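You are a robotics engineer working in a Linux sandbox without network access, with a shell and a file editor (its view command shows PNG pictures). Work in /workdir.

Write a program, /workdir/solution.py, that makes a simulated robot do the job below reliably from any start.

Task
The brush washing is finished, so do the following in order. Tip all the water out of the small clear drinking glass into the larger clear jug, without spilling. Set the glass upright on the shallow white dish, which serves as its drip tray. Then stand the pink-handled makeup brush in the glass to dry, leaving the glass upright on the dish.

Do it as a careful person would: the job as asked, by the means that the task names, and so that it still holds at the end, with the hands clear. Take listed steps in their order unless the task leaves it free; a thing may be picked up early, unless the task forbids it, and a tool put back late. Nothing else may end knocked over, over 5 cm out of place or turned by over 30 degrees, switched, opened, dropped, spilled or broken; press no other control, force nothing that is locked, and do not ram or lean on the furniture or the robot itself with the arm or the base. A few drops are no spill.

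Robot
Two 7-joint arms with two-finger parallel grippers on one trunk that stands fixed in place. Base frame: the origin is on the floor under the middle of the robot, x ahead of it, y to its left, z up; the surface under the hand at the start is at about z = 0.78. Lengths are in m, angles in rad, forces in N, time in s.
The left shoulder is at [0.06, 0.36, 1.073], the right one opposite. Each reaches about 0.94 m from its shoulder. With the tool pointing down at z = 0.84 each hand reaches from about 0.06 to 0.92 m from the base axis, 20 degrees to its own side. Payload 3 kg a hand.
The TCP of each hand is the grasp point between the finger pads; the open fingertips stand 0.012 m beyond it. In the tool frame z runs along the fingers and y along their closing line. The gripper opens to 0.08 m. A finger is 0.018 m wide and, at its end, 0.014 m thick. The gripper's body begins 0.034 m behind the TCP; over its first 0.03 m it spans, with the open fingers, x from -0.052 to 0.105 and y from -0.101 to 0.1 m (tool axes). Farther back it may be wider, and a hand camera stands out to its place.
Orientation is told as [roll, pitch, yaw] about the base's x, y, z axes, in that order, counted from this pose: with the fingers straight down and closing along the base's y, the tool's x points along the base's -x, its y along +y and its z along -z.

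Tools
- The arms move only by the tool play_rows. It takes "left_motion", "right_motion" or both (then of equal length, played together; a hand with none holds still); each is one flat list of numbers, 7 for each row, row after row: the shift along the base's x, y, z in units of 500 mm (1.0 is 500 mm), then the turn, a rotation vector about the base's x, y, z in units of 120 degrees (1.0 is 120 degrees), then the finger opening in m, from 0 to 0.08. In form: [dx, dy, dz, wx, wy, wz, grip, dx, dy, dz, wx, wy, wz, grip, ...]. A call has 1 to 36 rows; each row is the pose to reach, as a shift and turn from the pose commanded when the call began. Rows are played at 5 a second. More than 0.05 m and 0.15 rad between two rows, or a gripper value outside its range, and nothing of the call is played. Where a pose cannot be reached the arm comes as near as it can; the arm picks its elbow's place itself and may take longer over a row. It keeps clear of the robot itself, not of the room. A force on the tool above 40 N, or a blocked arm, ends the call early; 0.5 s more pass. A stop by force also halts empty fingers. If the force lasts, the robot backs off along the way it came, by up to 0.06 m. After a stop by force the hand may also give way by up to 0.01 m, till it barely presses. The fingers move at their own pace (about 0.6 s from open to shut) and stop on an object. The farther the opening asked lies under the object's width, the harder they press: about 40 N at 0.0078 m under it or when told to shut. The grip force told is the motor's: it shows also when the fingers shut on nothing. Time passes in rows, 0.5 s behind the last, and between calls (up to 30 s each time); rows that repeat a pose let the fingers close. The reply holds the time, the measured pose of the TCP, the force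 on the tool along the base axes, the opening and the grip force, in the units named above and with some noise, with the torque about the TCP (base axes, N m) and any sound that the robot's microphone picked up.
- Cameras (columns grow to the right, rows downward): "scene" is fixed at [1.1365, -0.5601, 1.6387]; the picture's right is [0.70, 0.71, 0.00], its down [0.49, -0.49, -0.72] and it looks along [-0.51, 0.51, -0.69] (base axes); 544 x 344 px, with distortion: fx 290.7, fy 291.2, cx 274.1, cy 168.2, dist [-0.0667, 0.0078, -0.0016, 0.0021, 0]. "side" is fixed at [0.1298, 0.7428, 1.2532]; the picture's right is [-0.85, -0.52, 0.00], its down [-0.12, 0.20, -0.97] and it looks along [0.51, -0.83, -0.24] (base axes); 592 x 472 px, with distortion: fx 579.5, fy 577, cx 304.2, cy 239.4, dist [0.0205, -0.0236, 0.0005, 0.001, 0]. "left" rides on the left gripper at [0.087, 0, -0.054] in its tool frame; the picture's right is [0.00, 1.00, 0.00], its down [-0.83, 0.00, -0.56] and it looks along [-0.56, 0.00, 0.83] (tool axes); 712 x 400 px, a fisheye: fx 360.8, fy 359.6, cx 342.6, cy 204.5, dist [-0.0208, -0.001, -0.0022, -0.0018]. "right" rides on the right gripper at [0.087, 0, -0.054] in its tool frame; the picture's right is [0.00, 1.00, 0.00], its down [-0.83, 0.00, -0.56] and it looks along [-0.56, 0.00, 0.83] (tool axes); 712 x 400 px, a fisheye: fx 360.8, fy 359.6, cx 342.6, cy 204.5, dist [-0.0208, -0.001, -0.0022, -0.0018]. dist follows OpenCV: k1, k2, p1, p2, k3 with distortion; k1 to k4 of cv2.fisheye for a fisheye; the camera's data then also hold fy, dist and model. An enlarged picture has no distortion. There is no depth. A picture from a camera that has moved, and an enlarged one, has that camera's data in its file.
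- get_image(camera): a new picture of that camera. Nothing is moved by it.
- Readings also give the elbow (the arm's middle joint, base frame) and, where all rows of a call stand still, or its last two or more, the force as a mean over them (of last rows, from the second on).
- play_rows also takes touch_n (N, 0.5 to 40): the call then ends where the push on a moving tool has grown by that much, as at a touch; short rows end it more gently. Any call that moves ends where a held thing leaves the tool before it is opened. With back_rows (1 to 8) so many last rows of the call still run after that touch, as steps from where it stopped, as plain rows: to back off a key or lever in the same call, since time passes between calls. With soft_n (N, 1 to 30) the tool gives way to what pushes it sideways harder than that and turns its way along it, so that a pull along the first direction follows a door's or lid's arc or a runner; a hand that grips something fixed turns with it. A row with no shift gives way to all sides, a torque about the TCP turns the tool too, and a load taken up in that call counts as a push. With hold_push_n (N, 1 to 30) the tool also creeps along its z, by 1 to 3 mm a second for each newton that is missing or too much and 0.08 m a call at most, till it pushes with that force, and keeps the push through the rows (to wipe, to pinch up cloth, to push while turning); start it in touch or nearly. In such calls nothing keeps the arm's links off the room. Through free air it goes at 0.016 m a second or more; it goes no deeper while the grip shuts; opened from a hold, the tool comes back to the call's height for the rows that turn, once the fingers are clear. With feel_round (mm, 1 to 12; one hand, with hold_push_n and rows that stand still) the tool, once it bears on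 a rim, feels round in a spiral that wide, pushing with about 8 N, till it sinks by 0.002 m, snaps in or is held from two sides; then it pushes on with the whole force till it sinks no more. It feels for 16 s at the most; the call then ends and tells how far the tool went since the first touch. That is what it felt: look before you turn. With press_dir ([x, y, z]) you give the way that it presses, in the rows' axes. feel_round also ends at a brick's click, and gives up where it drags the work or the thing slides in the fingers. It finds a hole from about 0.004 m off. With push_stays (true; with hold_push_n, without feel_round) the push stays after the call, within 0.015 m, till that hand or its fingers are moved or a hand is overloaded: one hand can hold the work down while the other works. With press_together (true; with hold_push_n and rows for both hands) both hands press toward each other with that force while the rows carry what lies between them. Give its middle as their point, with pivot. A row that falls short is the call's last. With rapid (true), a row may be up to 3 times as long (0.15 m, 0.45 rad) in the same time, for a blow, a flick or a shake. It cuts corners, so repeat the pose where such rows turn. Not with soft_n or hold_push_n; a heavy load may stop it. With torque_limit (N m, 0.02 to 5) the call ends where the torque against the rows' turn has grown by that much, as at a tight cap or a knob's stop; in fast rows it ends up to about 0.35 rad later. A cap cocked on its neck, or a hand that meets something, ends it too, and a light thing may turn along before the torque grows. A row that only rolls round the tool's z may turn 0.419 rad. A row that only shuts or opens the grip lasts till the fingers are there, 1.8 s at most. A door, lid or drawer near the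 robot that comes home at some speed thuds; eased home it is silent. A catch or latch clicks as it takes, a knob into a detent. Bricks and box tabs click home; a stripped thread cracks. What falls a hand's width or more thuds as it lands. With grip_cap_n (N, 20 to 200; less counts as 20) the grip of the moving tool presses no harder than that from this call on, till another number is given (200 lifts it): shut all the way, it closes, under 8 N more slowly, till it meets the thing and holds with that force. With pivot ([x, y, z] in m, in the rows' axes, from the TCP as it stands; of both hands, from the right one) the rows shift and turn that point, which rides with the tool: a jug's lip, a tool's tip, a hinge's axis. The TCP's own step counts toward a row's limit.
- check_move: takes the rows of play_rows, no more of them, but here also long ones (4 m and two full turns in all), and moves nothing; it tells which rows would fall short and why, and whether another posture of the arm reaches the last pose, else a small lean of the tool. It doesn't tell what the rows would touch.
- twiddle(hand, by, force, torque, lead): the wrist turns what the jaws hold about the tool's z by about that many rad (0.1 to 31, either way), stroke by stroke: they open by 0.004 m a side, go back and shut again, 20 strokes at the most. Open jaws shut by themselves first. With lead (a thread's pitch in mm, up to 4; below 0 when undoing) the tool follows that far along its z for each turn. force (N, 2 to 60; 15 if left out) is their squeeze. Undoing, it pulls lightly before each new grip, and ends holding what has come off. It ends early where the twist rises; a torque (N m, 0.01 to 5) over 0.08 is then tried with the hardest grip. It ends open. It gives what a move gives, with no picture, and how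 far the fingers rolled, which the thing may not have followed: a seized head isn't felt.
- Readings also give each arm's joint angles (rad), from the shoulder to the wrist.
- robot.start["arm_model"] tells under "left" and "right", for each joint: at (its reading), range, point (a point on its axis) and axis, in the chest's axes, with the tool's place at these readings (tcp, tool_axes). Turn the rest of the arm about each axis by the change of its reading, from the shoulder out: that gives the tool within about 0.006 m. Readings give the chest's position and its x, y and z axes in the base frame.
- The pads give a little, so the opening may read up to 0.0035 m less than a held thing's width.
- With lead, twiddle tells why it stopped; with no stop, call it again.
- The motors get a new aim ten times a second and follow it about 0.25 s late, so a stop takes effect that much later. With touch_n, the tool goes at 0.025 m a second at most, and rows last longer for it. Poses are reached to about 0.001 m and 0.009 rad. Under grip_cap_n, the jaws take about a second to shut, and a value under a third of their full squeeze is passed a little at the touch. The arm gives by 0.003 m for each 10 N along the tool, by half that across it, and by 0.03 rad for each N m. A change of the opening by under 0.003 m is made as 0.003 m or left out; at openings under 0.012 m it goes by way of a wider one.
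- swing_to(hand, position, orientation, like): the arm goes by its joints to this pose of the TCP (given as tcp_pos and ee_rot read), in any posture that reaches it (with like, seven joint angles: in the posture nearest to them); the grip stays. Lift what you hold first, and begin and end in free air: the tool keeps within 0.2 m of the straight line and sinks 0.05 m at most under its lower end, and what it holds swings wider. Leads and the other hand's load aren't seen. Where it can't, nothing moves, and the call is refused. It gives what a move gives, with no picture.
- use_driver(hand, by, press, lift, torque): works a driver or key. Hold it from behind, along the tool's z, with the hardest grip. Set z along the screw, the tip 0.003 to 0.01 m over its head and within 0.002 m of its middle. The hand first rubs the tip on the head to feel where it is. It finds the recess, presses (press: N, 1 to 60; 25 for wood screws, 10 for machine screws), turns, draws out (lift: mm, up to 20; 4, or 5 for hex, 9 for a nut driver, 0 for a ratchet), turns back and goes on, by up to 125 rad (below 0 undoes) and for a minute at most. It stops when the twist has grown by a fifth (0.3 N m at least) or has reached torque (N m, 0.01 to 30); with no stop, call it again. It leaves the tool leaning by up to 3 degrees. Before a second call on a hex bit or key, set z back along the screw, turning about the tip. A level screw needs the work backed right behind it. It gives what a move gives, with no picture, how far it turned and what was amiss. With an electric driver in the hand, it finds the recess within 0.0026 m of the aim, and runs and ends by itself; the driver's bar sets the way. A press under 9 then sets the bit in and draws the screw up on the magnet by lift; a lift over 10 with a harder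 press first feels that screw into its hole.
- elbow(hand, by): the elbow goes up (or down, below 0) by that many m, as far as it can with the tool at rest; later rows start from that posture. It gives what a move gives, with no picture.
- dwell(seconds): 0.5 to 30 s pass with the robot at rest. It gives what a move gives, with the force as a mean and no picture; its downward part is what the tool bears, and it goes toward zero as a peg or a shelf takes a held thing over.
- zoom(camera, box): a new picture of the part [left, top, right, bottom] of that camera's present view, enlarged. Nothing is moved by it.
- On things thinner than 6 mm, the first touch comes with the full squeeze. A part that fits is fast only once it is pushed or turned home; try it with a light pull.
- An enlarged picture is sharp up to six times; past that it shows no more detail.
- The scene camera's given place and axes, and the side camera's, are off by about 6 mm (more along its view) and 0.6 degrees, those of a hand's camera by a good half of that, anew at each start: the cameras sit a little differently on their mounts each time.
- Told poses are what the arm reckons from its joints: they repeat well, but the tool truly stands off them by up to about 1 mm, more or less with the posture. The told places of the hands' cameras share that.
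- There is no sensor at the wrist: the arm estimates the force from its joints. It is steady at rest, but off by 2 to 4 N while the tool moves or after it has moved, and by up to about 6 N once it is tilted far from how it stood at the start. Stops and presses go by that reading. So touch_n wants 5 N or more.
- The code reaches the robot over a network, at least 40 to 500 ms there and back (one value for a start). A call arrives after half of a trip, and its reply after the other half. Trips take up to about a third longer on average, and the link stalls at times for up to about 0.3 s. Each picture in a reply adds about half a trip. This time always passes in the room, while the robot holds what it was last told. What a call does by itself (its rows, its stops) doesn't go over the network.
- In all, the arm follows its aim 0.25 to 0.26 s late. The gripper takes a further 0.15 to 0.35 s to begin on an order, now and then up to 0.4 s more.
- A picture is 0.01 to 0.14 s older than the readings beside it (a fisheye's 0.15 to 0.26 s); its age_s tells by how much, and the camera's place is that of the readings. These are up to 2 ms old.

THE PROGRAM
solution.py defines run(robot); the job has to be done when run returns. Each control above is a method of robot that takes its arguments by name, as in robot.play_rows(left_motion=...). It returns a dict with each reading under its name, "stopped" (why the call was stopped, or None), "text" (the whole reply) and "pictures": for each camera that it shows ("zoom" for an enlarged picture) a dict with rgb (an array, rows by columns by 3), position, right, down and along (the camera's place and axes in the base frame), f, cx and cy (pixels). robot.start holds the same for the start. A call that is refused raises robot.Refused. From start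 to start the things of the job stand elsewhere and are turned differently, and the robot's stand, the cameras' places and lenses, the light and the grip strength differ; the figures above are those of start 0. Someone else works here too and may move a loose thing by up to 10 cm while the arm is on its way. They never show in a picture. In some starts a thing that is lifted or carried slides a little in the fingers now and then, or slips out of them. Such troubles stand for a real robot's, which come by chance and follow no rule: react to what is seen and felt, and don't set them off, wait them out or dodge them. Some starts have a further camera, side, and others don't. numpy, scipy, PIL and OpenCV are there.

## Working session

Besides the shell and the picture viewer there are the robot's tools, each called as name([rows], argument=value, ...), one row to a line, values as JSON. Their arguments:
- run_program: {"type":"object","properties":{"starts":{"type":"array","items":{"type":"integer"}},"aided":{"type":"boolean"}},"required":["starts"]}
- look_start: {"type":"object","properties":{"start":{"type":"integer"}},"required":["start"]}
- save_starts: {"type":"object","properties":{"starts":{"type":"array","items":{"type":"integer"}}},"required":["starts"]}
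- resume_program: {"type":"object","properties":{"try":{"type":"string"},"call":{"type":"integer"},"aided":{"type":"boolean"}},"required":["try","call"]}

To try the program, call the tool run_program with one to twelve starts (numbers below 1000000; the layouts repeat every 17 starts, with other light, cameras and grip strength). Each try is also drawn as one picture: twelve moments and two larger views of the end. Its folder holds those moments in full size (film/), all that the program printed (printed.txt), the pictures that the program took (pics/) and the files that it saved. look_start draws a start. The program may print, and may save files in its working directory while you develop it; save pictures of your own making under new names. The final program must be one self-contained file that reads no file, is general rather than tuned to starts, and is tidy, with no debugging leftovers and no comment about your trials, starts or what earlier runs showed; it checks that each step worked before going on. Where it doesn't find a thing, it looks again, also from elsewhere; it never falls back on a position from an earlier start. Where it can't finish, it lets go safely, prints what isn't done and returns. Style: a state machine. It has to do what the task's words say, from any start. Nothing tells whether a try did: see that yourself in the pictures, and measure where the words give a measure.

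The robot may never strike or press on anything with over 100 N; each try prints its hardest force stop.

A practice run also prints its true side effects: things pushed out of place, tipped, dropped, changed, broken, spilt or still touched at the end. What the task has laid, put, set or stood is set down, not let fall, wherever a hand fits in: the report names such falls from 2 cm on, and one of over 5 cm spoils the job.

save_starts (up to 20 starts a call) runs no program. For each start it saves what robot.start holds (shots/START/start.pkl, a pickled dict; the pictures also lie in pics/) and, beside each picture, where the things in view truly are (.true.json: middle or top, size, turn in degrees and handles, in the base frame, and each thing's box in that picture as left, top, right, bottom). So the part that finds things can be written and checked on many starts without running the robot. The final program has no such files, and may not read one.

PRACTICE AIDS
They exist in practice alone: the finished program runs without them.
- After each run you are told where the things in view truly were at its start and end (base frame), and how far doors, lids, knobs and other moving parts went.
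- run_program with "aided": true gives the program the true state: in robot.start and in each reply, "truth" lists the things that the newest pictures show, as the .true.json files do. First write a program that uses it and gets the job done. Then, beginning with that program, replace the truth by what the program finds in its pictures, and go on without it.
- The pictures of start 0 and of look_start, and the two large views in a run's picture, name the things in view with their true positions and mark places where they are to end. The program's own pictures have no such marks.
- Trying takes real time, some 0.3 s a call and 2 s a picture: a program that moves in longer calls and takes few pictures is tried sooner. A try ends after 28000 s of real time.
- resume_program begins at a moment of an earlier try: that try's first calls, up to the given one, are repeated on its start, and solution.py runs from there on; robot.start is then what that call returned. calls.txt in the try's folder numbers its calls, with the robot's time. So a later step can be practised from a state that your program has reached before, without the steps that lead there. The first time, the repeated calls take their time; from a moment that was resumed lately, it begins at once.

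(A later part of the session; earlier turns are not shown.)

```bash
cd /workdir; ls; cat dev/build.sh; wc -l src/*.py; cat src/a_head.py src/c_view.py
```

```text
dev
pics
runs
shots
solution.py
src
start0
#!/bin/bash
cd /workdir
if [ "$1" = final ]; then cat src/a_head.py src/c_view.py src/d_find.py src/b_arm.py src/e_job.py | grep -v '#DEV' > solution.py
else cat src/a_head.py src/c_view.py src/d_find.py src/b_arm.py src/e_job.py dev/hooks.py > solution.py; fi
python -c "import ast;ast.parse(open('solution.py').read())" && wc -l solution.py
  122 src/a_head.py
  334 src/b_arm.py
  150 src/c_view.py
  200 src/d_find.py
  445 src/e_job.py
 1251 total
"""Empty the glass into the jug, set it on the dish and stand the pink brush in it.

The left hand takes the glass from the side, tips it forward over the jug and sets it on the dish.
The right hand takes the brush by its ferrule and stands it in the glass, bristles up.
Things are found by fitting their shapes to the pictures of the hand cameras.
Lengths are in m, angles in rad, places in the base frame.
"""
from collections import Counter
from enum import Enum, auto
from functools import cached_property
from typing import NamedTuple

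import cv2
import numpy as np
from scipy import ndimage
from scipy.spatial.transform import Rotation

# ---------------------------------------------------------------------------------------------
# Sizes of the things
# ---------------------------------------------------------------------------------------------

TABLE = 0.78
GLASS_HEIGHT, GLASS_RIM, GLASS_FOOT, GLASS_FLOOR = 0.095, 0.039, 0.034, 0.007
JUG_HEIGHT, JUG_RIM, JUG_FOOT, JUG_HANDLE = 0.145, 0.060, 0.052, 0.095
DISH_HEIGHT, DISH_RIM, DISH_FLOOR = 0.024, 0.055, 0.008
BRUSH_LENGTH, BRUSH_HANDLE, BRUSH_LEVEL, BRUSH_SLOPE = 0.173, 0.096, 0.010, 0.09

# ---------------------------------------------------------------------------------------------
# Geometry. A pose is a pair: position and rotation matrix (the tool's axes as columns).
# ---------------------------------------------------------------------------------------------

UP = np.array([0.0, 0.0, 1.0])
FINGERS_DOWN = np.diag([-1.0, 1.0, -1.0])
rad = np.radians


def unit(v):
    return np.asarray(v, float) / np.linalg.norm(v)


def at(place, z):
    return np.array([place[0], place[1], z])


def apart(a, b):
    """Horizontal distance of two places."""
    return float(np.hypot(a[0] - b[0], a[1] - b[1]))


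def heading(yaw):
    return np.stack([np.cos(yaw), np.sin(yaw), np.zeros_like(yaw)], -1)


def bearing(way):
    return np.arctan2(way[..., 1], way[..., 0])


def aim(yaw, dip):
    """Tool axes with the fingers pointing toward yaw, dip below level, and the camera on top."""
    z = heading(yaw) * np.cos(dip) - UP * np.sin(dip)
    x = heading(yaw) * np.sin(dip) + UP * np.cos(dip)
    return np.column_stack([x, np.cross(z, x), z])


def dip_of(axes):
    return np.arctan2(-axes[2, 2], axes[2, 0])


def turn_between(start, end):
    return Rotation.from_matrix(end @ np.swapaxes(start, -1, -2)).as_rotvec()


def raised(pose, by):
    return pose[0] + by * UP, pose[1]


def backed(pose, by):
    return pose[0] - by * pose[1][:, 2], pose[1]


def blend(a, b, shares):
    """Poses at the given shares of the straight way from pose a to pose b."""
    turns = Rotation.from_rotvec(np.outer(shares, turn_between(a[1], b[1]))).as_matrix()
    return [(a[0] + s * (b[0] - a[0]), t @ a[1]) for s, t in zip(shares, turns)]


def steps_between(a, b, step, swing):
    far = np.linalg.norm(b[0] - a[0]) / step
    return max(1, int(np.ceil(max(far, np.linalg.norm(turn_between(a[1], b[1])) / swing))))


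class Hold(NamedTuple):
    """How a long thing sits in the fingers: its base (tool frame), and the hand's dip when it is upright."""
    base: np.ndarray
    dip: float
    length: float
    radius: float

    @classmethod
    def of(cls, tool, base, up, length, radius):
        up = up @ tool[1]
        return cls((base - tool[0]) @ tool[1], np.arctan2(-up[2], up[0]), length, radius)

    @property
    def up(self):
        return np.array([np.cos(self.dip), 0, -np.sin(self.dip)])

    @property
    def top(self):
        return self.base + self.length * self.up

    @property
    def balls(self):
        along = np.linspace(self.radius, self.length - self.radius, 4)[:, None]
        return np.c_[self.base + along * self.up, np.full(4, self.radius)]

    def tool(self, base, yaw, lean):
        """Tool pose that has the thing's base at a place, leaning toward yaw."""
        axes = aim(yaw, self.dip + lean)
        return base - axes @ self.base, axes


# ---------------------------------------------------------------------------------------------
# Pictures
# ---------------------------------------------------------------------------------------------

# Edges of a finger pad with the gripper open: pairs of ends, in the tool frame.
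PAD_EDGES = 0.001 * np.array([
    [(9.5, 37.5, 8.9), (9.5, 47.0, 9.7)], [(9.5, 48.7, 8.0), (9.5, 48.9, -3.0)],
    [(7.0, 48.7, -4.5), (-7.0, 48.7, -4.3)], [(-9.5, 47.5, -4.5), (-9.5, 41.5, -4.3)],
    [(-9.5, 40.2, -3.3), (-9.5, 40.2, 0.0)], [(-2.5, 37.3, 4.5), (2.0, 36.8, 7.0)]])


def blurred(image, pixels):
    return cv2.GaussianBlur(image.astype(np.float32), (0, 0), pixels)


def sample(image, pixels):
    """Values of the image at the pixels (..., n, 2); zero outside of it."""
    rows = pixels.reshape(-1, pixels.shape[-2], 2).astype(np.float32)
    values = [cv2.remap(image, rows[k:k + 30000], None, cv2.INTER_LINEAR) for k in range(0, len(rows), 30000)]
    return np.concatenate(values).reshape(pixels.shape[:-1] + image.shape[2:])


def lattice(*axes):
    return np.stack(np.meshgrid(*axes, indexing="ij"), -1)


def climb(score, start, step, reach=1, halvings=5):
    """Maximise the score over a lattice round the start, then over ever finer ones."""
    best, step = np.array(start, float), np.array(step, float)
    reach = np.broadcast_to(reach, best.shape)
    for _ in range(60):
        trials = best + step * lattice(*[np.arange(-n, n + 1) for n in reach]).reshape(-1, len(best))
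        values = score(trials)
        if values.max() > values[len(values) // 2]:
            best = trials[np.argmax(values)]
        elif halvings:
            step, halvings = step / 2, halvings - 1
        else:
            break
        reach = np.minimum(reach, 1)
    return best, float(values.max())


class View:
    """A fisheye picture with its camera, prepared for fitting shapes to it."""

    def __init__(self, picture, shift):
        self.rgb = picture["rgb"].astype(np.float32)
        self.log = np.log(self.rgb + 12)
        self.position = picture["position"] + shift
        axes = np.column_stack([picture["right"], picture["down"], picture["along"]])
        self.axes = Rotation.from_matrix(axes).as_matrix()
        self.focus = np.array([picture["f"], picture["fy"]])
        self.centre = np.array([picture["cx"], picture["cy"]])
        self.lens = np.r_[picture["dist"][::-1], 1]
        self.blurred_edges = {}

    def project(self, points):
        ray = (points - self.position) @ self.axes
        off = np.hypot(ray[..., 0], ray[..., 1]) + 1e-9
        angle = np.minimum(np.arctan2(off, ray[..., 2]), 1.5)
        scale = angle * np.polyval(self.lens, angle ** 2) / off
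        return self.centre + self.focus * ray[..., :2] * scale[..., None]

    def at(self, image, points):
        return sample(image, self.project(points))

    @cached_property
    def lit(self):
        """One where the picture shows something."""
        return (blurred(self.rgb.max(2), 3) > 15).astype(np.float32)

    @cached_property
    def edges(self):
        """Sharp edges of either sign, as unit vectors at twice the angle of their normals."""
        usable = (self.lit > 0) & (self.rgb.max(2) < 250)
        square = power = 0
        for image, blur in ((self.log.mean(2), 1.0), (self.log[..., 0] - self.log[..., 2], 1.5)):
            down, right = np.gradient(blurred(image, blur) - blurred(image, 4.5 * blur))
            slope = right + 1j * down
            grain = np.percentile(np.abs(slope[usable]) ** 2, 25) + 1e-6 / blur ** 2
            square, power = square + slope ** 2 / grain, power + np.abs(slope) ** 2 / grain
        field = 1.6 * square / (power + blurred(power, 2.5) + 6)
        return np.dstack([field.real, field.imag])

    def support(self, points, tangents, blur):
        """How well the picture's edges run along a curve at each of its points (-1 to 1)."""
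        if blur not in self.blurred_edges:
            self.blurred_edges[blur] = blurred(self.edges, blur)
        pixels = self.project(points)
        along = self.project(points + 0.0005 * tangents) - pixels
        twice = 2 * np.arctan2(along[..., 1], along[..., 0])
        field = sample(self.blurred_edges[blur], pixels)
        return -field[..., 0] * np.cos(twice) - field[..., 1] * np.sin(twice)

    def strike(self, points):
        """Rub out the edges along a curve that is accounted for."""
        kept = np.ones(self.rgb.shape[:2], np.uint8)
        cv2.polylines(kept, [np.round(self.project(points)).astype(np.int32)], False, 0, 4)
        self.edges *= kept[..., None]
        self.blurred_edges.clear()

    @cached_property
    def colours(self):
        """Redness, blueness and lightness as log ratios to the white table top."""
        top = lattice(np.arange(0.3, 1.0, 0.02), np.arange(-0.6, 0.6, 0.02), [TABLE]).reshape(-1, 3)
        seen = self.at(self.log, top)
        seen = seen[seen.min(1) > 3]
        white = np.median(seen[seen.sum(1) >= np.percentile(seen.sum(1), 70)], 0)
        red, green, blue = np.moveaxis(self.log - white, 2, 0)
        return np.dstack([red - green, blue - green, (red + green + blue) / 3])

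    @cached_property
    def bare(self):
        """One where the picture looks like the bare table top."""
        redness, blueness, lightness = np.moveaxis(blurred(self.colours, 1.5), 2, 0)
        return ((np.hypot(redness, blueness) < 0.09) & (lightness > -0.45)).astype(np.float32)

    @cached_property
    def pink(self):
        redness, blueness, lightness = np.moveaxis(blurred(self.colours, 0.8), 2, 0)
        return np.clip(np.minimum(redness, 3 * blueness + 0.08) / 0.3, 0, 1) * (lightness > -1.1)

    @cached_property
    def dark(self):
        return np.clip(-self.colours[..., 2] - 0.3, 0, 1) * self.lit


def mount_error(view, pose):
    """How far the camera truly is from its told place (tool axes), judged by the open finger pads."""
    along = PAD_EDGES[:, 1] - PAD_EDGES[:, 0]
    points = (PAD_EDGES[:, 0] + np.linspace(0, 1, 8)[:, None, None] * along).reshape(-1, 3)
    along = np.tile(along, (8, 1))
    points = pose[0] + np.r_[points, points * [1, -1, 1]] @ pose[1].T
    along = np.r_[along, along * [-1, 1, -1]] @ pose[1].T
    outward = (view.project(points + 0.01 * along) - view.project(points))[:, ::-1] * [1, -1]
    outward /= np.linalg.norm(outward, axis=1, keepdims=True)
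    shift = np.zeros(3)
    for blur, reach in ((3, 8), (1.5, 1)):
        light = blurred(np.sqrt(view.rgb.mean(2)), blur)

        def contrast(shifts):
            pixels = view.project(points - (shifts @ pose[1].T)[:, None])
            step = sample(light, pixels + blur * outward) - sample(light, pixels - blur * outward)
            return np.arctan(step / 3).mean(1)

        shift, _ = climb(contrast, shift, 0.0015, reach)
    return shift
```

```bash
cd /workdir; cat src/d_find.py
```

```text
# ---------------------------------------------------------------------------------------------
# Finding things
# ---------------------------------------------------------------------------------------------

class Sighting(NamedTuple):
    """The best fit of a thing to a picture. From a clarity of one on, nothing else fits so well."""
    clarity: float = 0.0
    place: np.ndarray = None
    way: np.ndarray = None


def circle(count):
    """Radial and tangential directions of a level circle."""
    radial = heading(np.linspace(0, 2 * np.pi, count, endpoint=False))
    return radial, np.cross(UP, radial)


def pitched(angles):
    return Rotation.from_rotvec(np.outer(angles, [0, 1, 0])).as_matrix()


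class Outline:
    """Edges of a round thing: rings (weight, radius, possible heights), maybe a wall (foot, rim, height)."""

    def __init__(self, clear_score, rings, wall=None):
        self.clear_score, self.rings, self.wall = clear_score, rings, wall

    def clarity(self, view, feet, blur, count=48, axes=np.eye(3)):
        """How well the picture shows the thing with its foot at each of the places."""
        turn = np.swapaxes(axes, -1, -2)
        radial, tangents = circle(count)
        weights, supports = [], []
        for weight, radius, *heights in self.rings:
            rings = [feet[:, None] + (radius * radial + z * UP) @ turn for z in heights]
            supports.append(np.max([view.support(r, tangents @ turn, blur).mean(1) for r in rings], 0))
            weights.append(weight)
        if self.wall:
            points, rise = self.sides(view, feet, count // 4)
            supports.append((view.support(points, rise, blur) * rise[..., 2]).mean(1))
            weights.append(0.5)
        return np.average(supports, 0, weights) / self.clear_score

    def sides(self, view, feet, count):
        """Points and directions of the two lines where the view grazes the wall."""
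        foot, rim, height = self.wall
        eye = view.position - feet
        graze = (foot + (rim - foot) * eye[:, 2] / height) / np.hypot(eye[:, 0], eye[:, 1])
        radial = heading(bearing(eye)[:, None] + np.arccos(np.minimum(graze, 1))[:, None] * [-1, 1])
        radial = np.repeat(radial, count, 1)
        rise = (rim - foot) * radial + height * UP
        shares = np.tile(np.linspace(0.15, 0.95, count), 2)[:, None]
        return feet[:, None] + foot * radial + shares * rise, rise / height * (graze < 0.9)[:, None, None]

    def find(self, view, around, reach):
        """Look for the thing, upright on the table, with its foot within reach of a place."""
        step = np.linalg.norm(view.position - around) / 110
        span = np.arange(-reach, reach, step)
        feet = around + lattice(span, span, [0.0])[:, :, 0]
        scores = self.clarity(view, feet.reshape(-1, 3), 2, 16).reshape(feet.shape[:2])
        peaks = ndimage.maximum_filter(scores, 5) == scores
        feet, scores = feet[peaks], scores[peaks]
        on_table = view.at(view.bare, feet[:, None] + 0.085 * circle(24)[0]).mean(1) > 0.2
        fits = [climb(lambda trials: self.clarity(view, trials, 1.2), foot, step / 2, (2, 2, 0), 3)
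                for foot in feet[on_table][np.argsort(-scores[on_table])[:4]]]
        foot, clarity = max(fits, key=lambda fit: fit[1], default=(around, 0.0))
        return Sighting(clarity, foot)

    def strike(self, view, foot):
        """Rub out the thing's edges, so that they aren't taken for those of another."""
        radial = heading(np.linspace(0, 2 * np.pi, 49))
        for _, radius, *heights in self.rings:
            for z in heights:
                view.strike(foot + radius * radial + z * UP)
        if self.wall:
            for side in np.split(self.sides(view, foot[None], 8)[0][0], 2):
                view.strike(side)


GLASS_WALL = (GLASS_FOOT, GLASS_RIM, GLASS_HEIGHT)
FULL_GLASS = Outline(0.43, [(1.3, 0.0385, 0.094), (0.4, 0.032, 0.021, 0.024, 0.027), (0.4, 0.033, 0.004)], GLASS_WALL)
EMPTY_GLASS = Outline(0.40, [(1.3, 0.0385, 0.094), (0.3, 0.032, 0.002)], GLASS_WALL)
HELD_GLASS = Outline(0.10, [(1, 0.0364, 0.095), (0.7, 0.0305, 0.006)])
JUG = Outline(0.39, [(1, 0.0585, 0.145), (0.7, 0.050, 0.033, 0.038, 0.043, 0.048), (0.7, 0.0515, 0.007)],
              (JUG_FOOT, JUG_RIM, JUG_HEIGHT))
DISH = Outline(0.48, [(2, 0.0535, 0.023), (0.7, 0.030, 0.009)])


def find_handle(views, jug):
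    """Place of the upright bar of the jug's handle, or None if the pictures leave it in doubt."""
    bars = jug + JUG_HANDLE * circle(72)[0]
    scores = 0
    for view in views:
        across = np.cross(UP, heading(bearing(bars - view.position)))
        for side in (-0.007, 0.007):
            points = (bars + side * across)[:, None] + np.linspace(0.035, 0.12, 12)[:, None] * UP
            scores = scores + view.support(points, UP, 1.2).mean(1)
        arm = jug + (bars - jug)[:, None] * np.linspace(0.7, 0.95, 6)[:, None] + 0.135 * UP
        scores = scores + view.support(arm, (bars - jug)[:, None] / JUG_HANDLE, 3).mean(1) * 2
    best = int(np.argmax(scores))
    rival = np.roll(scores, -best)[6:-5].max()
    return bars[best] if scores[best] > 1.4 * rival else None


def find_held_glass(view, tool, hold):
    """How the glass sits now, since it may slide and pitch between the pads; None if it isn't seen."""
    def poses(trials):
        axes = pitched(np.pi / 2 + trials[:, 3])
        return trials[:, :3] - GLASS_HEIGHT * axes[..., 2], axes

    def score(trials, blur):
        feet, axes = poses(trials)
        return HELD_GLASS.clarity(view, tool[0] + feet @ tool[1].T, blur, 64, tool[1] @ axes)

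    start = np.r_[hold.top, hold.dip]
    fit, _ = climb(lambda trials: score(trials, 5), start, (0.002, 0.002, 0.002, 0.06), (7, 1, 7, 3), 2)
    fit, clarity = climb(lambda trials: score(trials, 3), fit, (0.0007, 0.0005, 0.0007, 0.015), 2, 2)
    return hold._replace(base=poses(fit[None])[0][0], dip=fit[3]) if clarity > 1 else None


def water_tint(view, tool, hold):
    """How blue the front of the held glass's floor looks, where water gathers as it leans forward."""
    spots = lattice(np.linspace(0.008, 0.022, 6), np.linspace(-0.014, 0.014, 9), [GLASS_FLOOR]).reshape(-1, 3)
    spots = hold.base + (spots * [-1, 1, 1]) @ pitched(np.pi / 2 + hold.dip)[0].T
    redness, blueness, _ = view.at(view.colours, tool[0] + spots @ tool[1].T).T
    return float(np.median(blueness - redness))


def find_clutter(views, front):
    """Places of the coloured or dark things that stand on the table, from so far ahead on."""
    spots = lattice(np.arange(front, 1.1, 0.005), np.arange(-0.75, 0.75, 0.005), [TABLE + 0.015])[:, :, 0]
    seen, plain = np.zeros((2, *spots.shape[:2]), bool)
    for view in views:
        redness, blueness, lightness = np.moveaxis(view.at(view.colours, spots), 2, 0)
        shown = view.at(view.lit, spots) > 0.99
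        seen |= shown
        plain |= shown & (redness < 0.2) & (blueness > -0.25) & (lightness > -0.8)
    return np.unique(np.round(spots[seen & ~plain][:, :2] / 0.02), axis=0) * 0.02


def brush_score(view, tips, ways, head_weight=0.5):
    """How well the picture shows the brush with the tip of its handle there and its bristles that way."""
    across = np.cross(ways, tips - view.position)
    across /= np.linalg.norm(across, axis=1, keepdims=True) + 1e-9

    def mean(image, along, aside):
        spots = lattice(along, aside).reshape(-1, 2)
        points = tips[:, None] + spots[:, :1] * ways[:, None] + spots[:, 1:] * across[:, None]
        return view.at(image, points).mean(1)

    handle = 0.002 + (BRUSH_HANDLE - 0.004) * np.linspace(0, 1, 24) ** 1.5
    past = np.linspace(0, 0.02, 6)
    pink = mean(view.pink, handle, [-0.003, 0, 0.003]) - mean(view.pink, handle[::2], [-0.012, 0.012])
    pink -= 0.7 * mean(view.pink, np.r_[-past, BRUSH_HANDLE + past], [0.0])
    head = mean(view.dark, BRUSH_HANDLE + np.linspace(0.04, 0.07, 4), [-0.008, 0, 0.008])
    return pink * (1 + head_weight * head)


def find_lying_brush(view, around, reach):
    """Look for the brush on the table: the middle of its pink handle and the way to its bristles."""
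    def score(trials):
        ways = heading(trials[:, 3]) + BRUSH_SLOPE * UP
        return brush_score(view, trials[:, :3] - BRUSH_HANDLE / 2 * ways, ways)

    span = np.arange(-reach, reach, 0.004)
    middles = at(around, TABLE + BRUSH_LEVEL) + lattice(span, span, [0.0]).reshape(-1, 3)
    middles = middles[np.argsort(-view.at(view.pink, middles[:, None])[:, 0])[:600]]
    yaws = rad(np.arange(0, 360, 7.5))
    trials = np.c_[np.repeat(middles, len(yaws), 0), np.tile(yaws, len(middles))]
    fit, value = climb(score, trials[np.argmax(score(trials))], (0.002, 0.002, 0, 0.04), (2, 2, 0, 2), 3)
    return Sighting(value / 0.75, fit[:3], unit(heading(fit[3]) + BRUSH_SLOPE * UP))


def find_held_brush(view, tool, hold):
    """How the brush sits now, since it may slide and pitch between the pads; None if it isn't seen."""
    def lines(trials):
        turns = pitched(trials[:, 2])
        ways = turns @ hold.up
        return turns @ hold.base + trials[:, :1] * ways + trials[:, 1:2] * np.cross(ways, [0, 1, 0]), ways

    def score(trials):
        tips, ways = lines(trials)
        return brush_score(view, tool[0] + tips @ tool[1].T, ways @ tool[1].T, 0)

    fit, value = climb(score, np.zeros(3), (0.003, 0.003, 0.05), (10, 4, 10), 3)
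    return hold._replace(base=lines(fit[None])[0][0], dip=hold.dip + fit[2]) if value > 0.4 else None


def brush_stands(views, glass):
    """Whether the pictures show the brush standing in the glass."""
    def score(trials):
        ways = np.c_[trials[:, 2:], np.ones(len(trials))]
        ways /= np.linalg.norm(ways, axis=1, keepdims=True)
        tips = glass + np.c_[trials[:, :2], np.full(len(trials), GLASS_FLOOR)]
        mouths = trials[:, :2] + (GLASS_HEIGHT - GLASS_FLOOR) * trials[:, 2:]
        inside = np.maximum(np.hypot(*trials[:, :2].T), np.hypot(*mouths.T)) < GLASS_RIM + 0.003
        return inside * np.min([brush_score(view, tips, ways) for view in views], 0)

    return climb(score, np.zeros(4), (0.008, 0.008, 0.12, 0.12), (4, 4, 6, 6), 3)[1] > 0.15
```

```bash
cd /workdir; cat src/b_arm.py
```

```text
# ---------------------------------------------------------------------------------------------
# Arm model and planning
# ---------------------------------------------------------------------------------------------

# Balls (x, y, z, radius in the tool frame) that cover gripper, camera and wrist.
HAND_BALLS = np.array(
    [(0, y, -0.055, 0.022) for y in (-0.082, -0.04, 0, 0.04, 0.082)]
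    + [(0, y, -0.08, 0.03) for y in (-0.075, -0.03, 0.03, 0.075)]
    + [(-0.038, 0, -0.075, 0.02), (0.087, 0, -0.054, 0.018)]
    + [(0, y, -0.125, 0.03) for y in (-0.065, 0.065)]
    + [(0, y, -0.012, 0.013) for y in (-0.05, 0.05)]
    + [(0, 0, z, 0.047) for z in (-0.14, -0.18, -0.22, -0.25)])
NO_LOAD = np.zeros((0, 4))


class Arm:
    """Kinematics of one arm, for many postures at once."""

    def __init__(self, model, chest, chest_axes):
        self.zero = np.array(model["at"])
        self.low, self.high = np.array(model["range"]).T
        self.points = chest + np.array(model["point"]) @ chest_axes
        self.axes = np.array([unit(a) for a in model["axis"]]) @ chest_axes
        self.tcp = chest + np.array(model["tcp"]) @ chest_axes
        self.tool = Rotation.from_matrix((np.array(model["tool_axes"]) @ chest_axes).T).as_matrix()
        self.skews = np.array([np.cross(np.eye(3), a) for a in self.axes])
        self.shoulder, elbow, wrist = self.points[[0, 3, 4]]
        fore = self.axes[4] * np.sign(self.axes[4] @ (wrist - elbow))
        side = self.axes[5]
        self.link_balls = [
            (2, (self.shoulder + elbow) / 2, 0.08), (3, elbow + 0.045 * self.axes[3], 0.07),
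            (3, elbow - 0.045 * self.axes[3], 0.07), (3, wrist - 0.33 * fore, 0.07),
            (4, wrist - 0.24 * fore, 0.062), (4, wrist - 0.16 * fore + 0.05 * side, 0.045),
            (4, wrist - 0.09 * fore + 0.08 * side, 0.04), (4, wrist + 0.08 * side, 0.052),
            (4, wrist, 0.056)]

    def frames(self, q):
        """How each link is turned and shifted from the model's posture."""
        change = np.atleast_2d(q) - self.zero
        turn, shift = np.tile(np.eye(3), (len(change), 1, 1)), np.zeros((len(change), 3))
        turns, shifts = [], []
        for angle, skew, point in zip(change.T[..., None, None], self.skews, self.points):
            joint = np.eye(3) + np.sin(angle) * skew + (1 - np.cos(angle)) * (skew @ skew)
            shift = shift + np.einsum("nij,nj->ni", turn, point - joint @ point)
            turn = turn @ joint
            turns.append(turn)
            shifts.append(shift)
        return np.stack(turns, 1), np.stack(shifts, 1)

    def forward(self, q):
        """Tool positions, tool axes and Jacobians."""
        turns, shifts = self.frames(q)
        tcp = turns[:, 6] @ self.tcp + shifts[:, 6]
        axes = np.einsum("nkij,kj->nki", turns, self.axes)
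        points = np.einsum("nkij,kj->nki", turns, self.points) + shifts
        jacobian = np.concatenate([np.cross(axes, tcp[:, None] - points), axes], 2)
        return tcp, turns[:, 6] @ self.tool, jacobian.transpose(0, 2, 1)

    def pose(self, q):
        position, axes, _ = self.forward(q)
        return position[0], axes[0]

    def solve(self, q, position, axes, rounds):
        """Postures near q that reach the poses by least joint motion, and by how much they miss."""
        q = np.array(np.atleast_2d(q), float)
        low, high = self.low + 0.03, self.high - 0.03
        weight = np.array([1, 1, 1, 0.3, 0.3, 0.3])
        for left in range(rounds, -1, -1):
            now, now_axes, jacobian = self.forward(q)
            miss = np.c_[position - now, turn_between(now_axes, axes)] * weight
            if not left:
                return q, np.linalg.norm(miss, axis=1)
            free = np.ones(q.shape, bool)
            for _ in range(2):
                j = jacobian * weight[:, None] * free[:, None]
                jt = j.transpose(0, 2, 1)
                step = (jt @ np.linalg.solve(j @ jt + 1e-4 * np.eye(6), miss[..., None]))[..., 0]
                free &= ~(((q <= low) & (step < 0)) | ((q >= high) & (step > 0)))
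            step *= np.minimum(1, 0.4 / (np.abs(step).max(1, keepdims=True) + 1e-9))
            q = np.clip(q + step, low, high)

    def balls(self, q, load=NO_LOAD):
        """Centres and radii of the balls that cover the links, then the hand and its load."""
        tool_balls = [(6, self.tcp + self.tool @ b[:3], b[3]) for b in np.r_[HAND_BALLS, load]]
        links, centres, radii = map(np.array, zip(*self.link_balls, *tool_balls))
        turns, shifts = self.frames(q)
        return np.einsum("nkij,kj->nki", turns[:, links], centres) + shifts[:, links], radii


def gap_to_post(centres, radii, post):
    """Least distance of each set of balls from an upright cylinder (x, y, radius, top)."""
    out = np.hypot(centres[..., 0] - post[0], centres[..., 1] - post[1]) - post[2]
    over = centres[..., 2] - post[3]
    gap = np.hypot(np.maximum(out, 0), np.maximum(over, 0)) + np.minimum(np.maximum(out, over), 0)
    return (gap - radii).min(-1)


class Planner:
    """Chooses among ways to do a step, for one arm, with the other arm where it is now."""

    def __init__(self, arm, q, other, other_q, posts, clutter):
        self.arm, self.q, self.posts, self.clutter = arm, q, posts, clutter
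        self.bases = [(*a.shoulder[:2], 0.11, a.shoulder[2] + 0.08) for a in (arm, other)]
        centres, self.other_radii = other.balls(other_q)
        self.other_centres = centres[0]

    def room(self, q, load=NO_LOAD):
        """Least clearance of each posture from the table, the things and the robot."""
        centres, radii = self.arm.balls(q, load)
        links = len(self.arm.link_balls)
        gaps = [(centres[:, :links, 2] - radii[:links]).min(1) - TABLE]
        gaps += [gap_to_post(centres, radii, post) for post in self.posts]
        # The heights of the clutter are guessed, so it weighs against a way but never rules it out.
        gaps += [np.maximum(gap_to_post(centres, radii, post), -0.015) for post in self.clutter]
        gaps += [gap_to_post(centres[:, 5:], radii[5:], base) - 0.02 for base in self.bases]
        between = np.linalg.norm(centres[:, :, None] - self.other_centres, axis=-1)
        gaps.append((between - radii[:, None] - self.other_radii).min((1, 2)) - 0.04)
        return np.min(gaps, 0)

    def choose(self, options, from_here):
        """Pick the best of the options (label, cost, key poses).

        The arm follows the key poses in straight lines, from its present posture or from any.
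        Returns the label and the posture at the first key pose, or None if nothing is feasible.
        """
        arm = self.arm
        ways = [way if from_here else way[::-1] for _, _, way in options]
        paths = [[way[0]] for way in ways]
        for k in range(len(ways[0]) - 1):
            n = max(steps_between(way[k], way[k + 1], 0.05, 0.2) for way in ways)
            for path, way in zip(paths, ways):
                path += blend(way[k], way[k + 1], np.arange(1, n + 1) / n)
        places = np.array([[pose[0] for pose in path] for path in paths])
        axes = np.array([[pose[1] for pose in path] for path in paths])

        seeds = self.q[None]
        if not from_here:
            count = max(30, 600 // len(options))
            spread = np.random.default_rng(0).uniform(arm.low, arm.high, (count, 7))
            seeds = np.r_[seeds, spread * [0.5, 0.7, 0.4, 1, 1, 1, 1]]
        which = np.repeat(np.arange(len(options)), len(seeds))
        q = np.tile(seeds, (len(options), 1))
        room, slack, elbow = np.full((3, len(q)), np.inf)
        for k in range(places.shape[1]):
            q, miss = arm.solve(q, places[which, k], axes[which, k], 3 if k else 30)
            good = miss < 0.002
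            if not good.any():
                return None
            q, which, room, slack, elbow = (a[good] for a in (q, which, room, slack, elbow))
            room = np.minimum(room, self.room(q))
            stretch = q[:, 3:4] - 0.45
            slack = np.minimum(slack, np.c_[q - arm.low, arm.high - q, stretch].min(1))
            elbow = np.minimum(elbow, arm.balls(q)[0][:, 1:3, 2].mean(1) - arm.shoulder[2])

        cost = np.array([option[1] for option in options])[which]
        cost = cost + 40 * np.maximum(0.04 - room, 0) + 60 * np.maximum(0.005 - room, 0)
        cost += 2 * np.maximum(0.35 - slack, 0) + 4 * np.maximum(0.17 - elbow, 0)
        if not from_here:
            cost += 0.05 * np.abs(q - self.q).sum(1) + 0.15 * np.abs(q[:, 2])
        cost[room < -0.02] = np.inf
        best = int(np.argmin(cost))
        self.report = (cost[best], room[best], slack[best], elbow[best])  #DEV
        if not np.isfinite(cost[best]):
            return None
        return options[which[best]][0], self.q if from_here else q[best]

    def route(self, goal, load):
        """Postures that lead to the goal by the joints, lifted where the way would hang low."""
        hops = int(np.ceil(np.abs(goal - self.q).max() / 1.3))
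        best_room, best_stops = -np.inf, None
        for lift in (0.0, 0.06, 0.12, 0.2, 0.3):
            stops = np.linspace(self.q, goal, max(hops, 3 if lift else 1) + 1)
            if lift:
                places, axes, _ = self.arm.forward(stops[1:-1])
                stops[1:-1] = self.arm.solve(stops[1:-1], places + lift * UP, axes, 20)[0]
            way = np.concatenate([np.linspace(a, b, 12) for a, b in zip(stops, stops[1:])])
            centres, radii = self.arm.balls(way, load)
            height = (centres[..., 2] - radii).min(1) - TABLE - JUG_HEIGHT
            room = np.minimum(height, self.room(way, load))
            if room.min() > best_room + 0.005:
                best_room, best_stops = room.min(), stops[1:]
            if best_room > min(0.04, room[0] - 0.01, room[-1] - 0.01):
                break
        return best_stops


# ---------------------------------------------------------------------------------------------
# Moving and sensing
# ---------------------------------------------------------------------------------------------

OPEN = 0.08
GENTLE = 0.018  # length of a row with water in the glass


class Setback(Exception):
    """A step did not work out as planned."""


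class Hand:
    """One arm with its gripper and camera. Both hands share the newest readings and the scene."""

    def __init__(self, robot, side, readings, scene):
        self.robot, self.side, self.readings, self.scene = robot, side, readings, scene
        self.arm = Arm(robot.start["arm_model"][side], np.array(robot.start["chest position"]),
                       np.array(robot.start["chest axes"]))
        self.sign = 1 if side == "left" else -1
        self.other = None
        self.opening = OPEN
        self.hold = self.taken_at = None
        self.mount_errors = []

    def call(self, control, **arguments):
        try:
            reply = getattr(self.robot, control)(**arguments)
        except self.robot.Refused as refusal:
            raise Setback(f"{control} was refused: {refusal}") from None
        self.readings.update(reply)
        return reply

    def read(self, name):
        return np.array(self.readings[f"{self.side}_{name}"], float)

    @property
    def pose(self):
        return self.read("tcp_pos"), Rotation.from_euler("xyz", self.read("ee_rot")).as_matrix() @ FINGERS_DOWN

    def look(self):
        picture = self.call("get_image", camera=self.side)["pictures"][self.side]
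        if self.opening == OPEN and len(self.mount_errors) < 4:
            self.mount_errors.append(mount_error(View(picture, 0), self.pose))
        return View(picture, self.pose[1] @ np.median(self.mount_errors, 0))

    def planner(self, posts=(), clutter=()):
        return Planner(self.arm, self.read("joint angles"), self.other.arm, self.other.read("joint angles"),
                       posts, clutter)

    def plan(self, options, target=None, from_here=False):
        """Label and first posture of the best option. Only the thing named as target may be touched."""
        planner = self.planner(self.scene.posts(but=target), self.scene.clutter_near(options[0][2]))
        choice = planner.choose(options, from_here)
        if choice is None:
            raise Setback(f"the {self.side} arm has no free way")
        return choice

    def go_to(self, options, target=None):
        """Go by the joints, through free air, to the first pose of the best option. Returns its label."""
        label, posture = self.plan(options, target)
        if np.abs(posture - self.read("joint angles")).max() < 0.1:
            self.glide(self.arm.pose(posture))
            return label
        for stop in self.planner(self.scene.posts()).route(posture, self.hold.balls if self.hold else NO_LOAD):
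            self.swing(stop)
        return label

    def swing(self, posture, halvings=3):
        """Swing to the posture, in shorter stages if the robot finds no way in one."""
        position, axes = self.arm.pose(posture)
        angles = Rotation.from_matrix(axes @ FINGERS_DOWN).as_euler("xyz")
        try:
            self.call("swing_to", hand=self.side, position=position.tolist(), orientation=angles.tolist(),
                      like=posture.tolist())
        except Setback:
            if not halvings:
                raise
            self.swing((self.read("joint angles") + posture) / 2, halvings - 1)
            self.swing(posture, halvings - 1)
        self.expect((position, axes))

    def play(self, poses, **options):
        """Play the poses as rows. Tells whether they ran to their end."""
        for first in range(0, len(poses), 36):
            here, axes = self.pose
            rows = [np.r_[(p - here) / 0.5, turn_between(axes, r) / rad(120), self.opening]
                    for p, r in poses[first:first + 36]]
            motion = {f"{self.side}_motion": np.concatenate(rows).tolist()}
            if self.call("play_rows", **motion, **options)["stopped"]:
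                return False
        return True

    def expect(self, goal):
        if self.readings["stopped"]:
            raise Setback(self.readings["stopped"])
        if steps_between(self.pose, goal, 0.01, 0.06) > 1:
            raise Setback(f"the {self.side} hand fell short of its goal")

    def glide(self, goal, step=0.025):
        """Go to the pose in a straight line, easing in and out."""
        n = steps_between(self.pose, goal, step, 3.4 * step)
        self.play(blend(self.pose, goal, (1 - np.cos(np.pi * np.arange(1, n + 1) / n)) / 2))
        self.expect(goal)

    def feel(self, goal, step, force):
        """Go slowly toward the pose until something is touched. Tells how much of the way is left."""
        n = steps_between(self.pose, goal, step, 0.05)
        self.play(blend(self.pose, goal, np.arange(1, n + 1) / n), touch_n=force)
        return float(np.linalg.norm(self.pose[0] - goal[0]))

    def rise(self, height):
        position, axes = self.pose
        if position[2] < height - 0.01:
            self.glide((at(position, height), axes), GENTLE)

    def fingers(self, opening, **options):
        self.opening = opening
        self.play([self.pose] * 2, **options)

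    @property
    def grips(self):
        """Whether something is between the shut fingers."""
        return self.read("grip_width") > 0.005 and self.read("grip_force") > 5

    def take(self, hold, force, widths):
        """Shut the fingers on a thing that is as wide as expected, or let go of it again."""
        opening = self.opening
        self.fingers(0, grip_cap_n=force)
        if not (self.grips and widths[0] < self.read("grip_width") < widths[1]):
            self.let_go(opening)
            raise Setback(f"the {self.side} hand got no proper grip")
        self.hold, self.taken_at = hold, self.pose

    def lower(self, goal, past, force):
        """Let the held thing down till it bears, at most so far past the goal."""
        self.glide(raised(goal, 0.014), GENTLE)
        if self.feel(raised(goal, -past), 0.0015, force) > past + 0.004 and self.grips:
            self.feel(raised(goal, -past), 0.001, force)
        if not self.grips or self.pose[0][2] > goal[0][2] + 0.012:
            raise Setback(f"the {self.side} hand's load did not come down on its place")

    def let_go(self, opening):
        self.fingers(opening)
        self.hold = None
        self.glide(backed(self.pose, 0.065), 0.012)
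```

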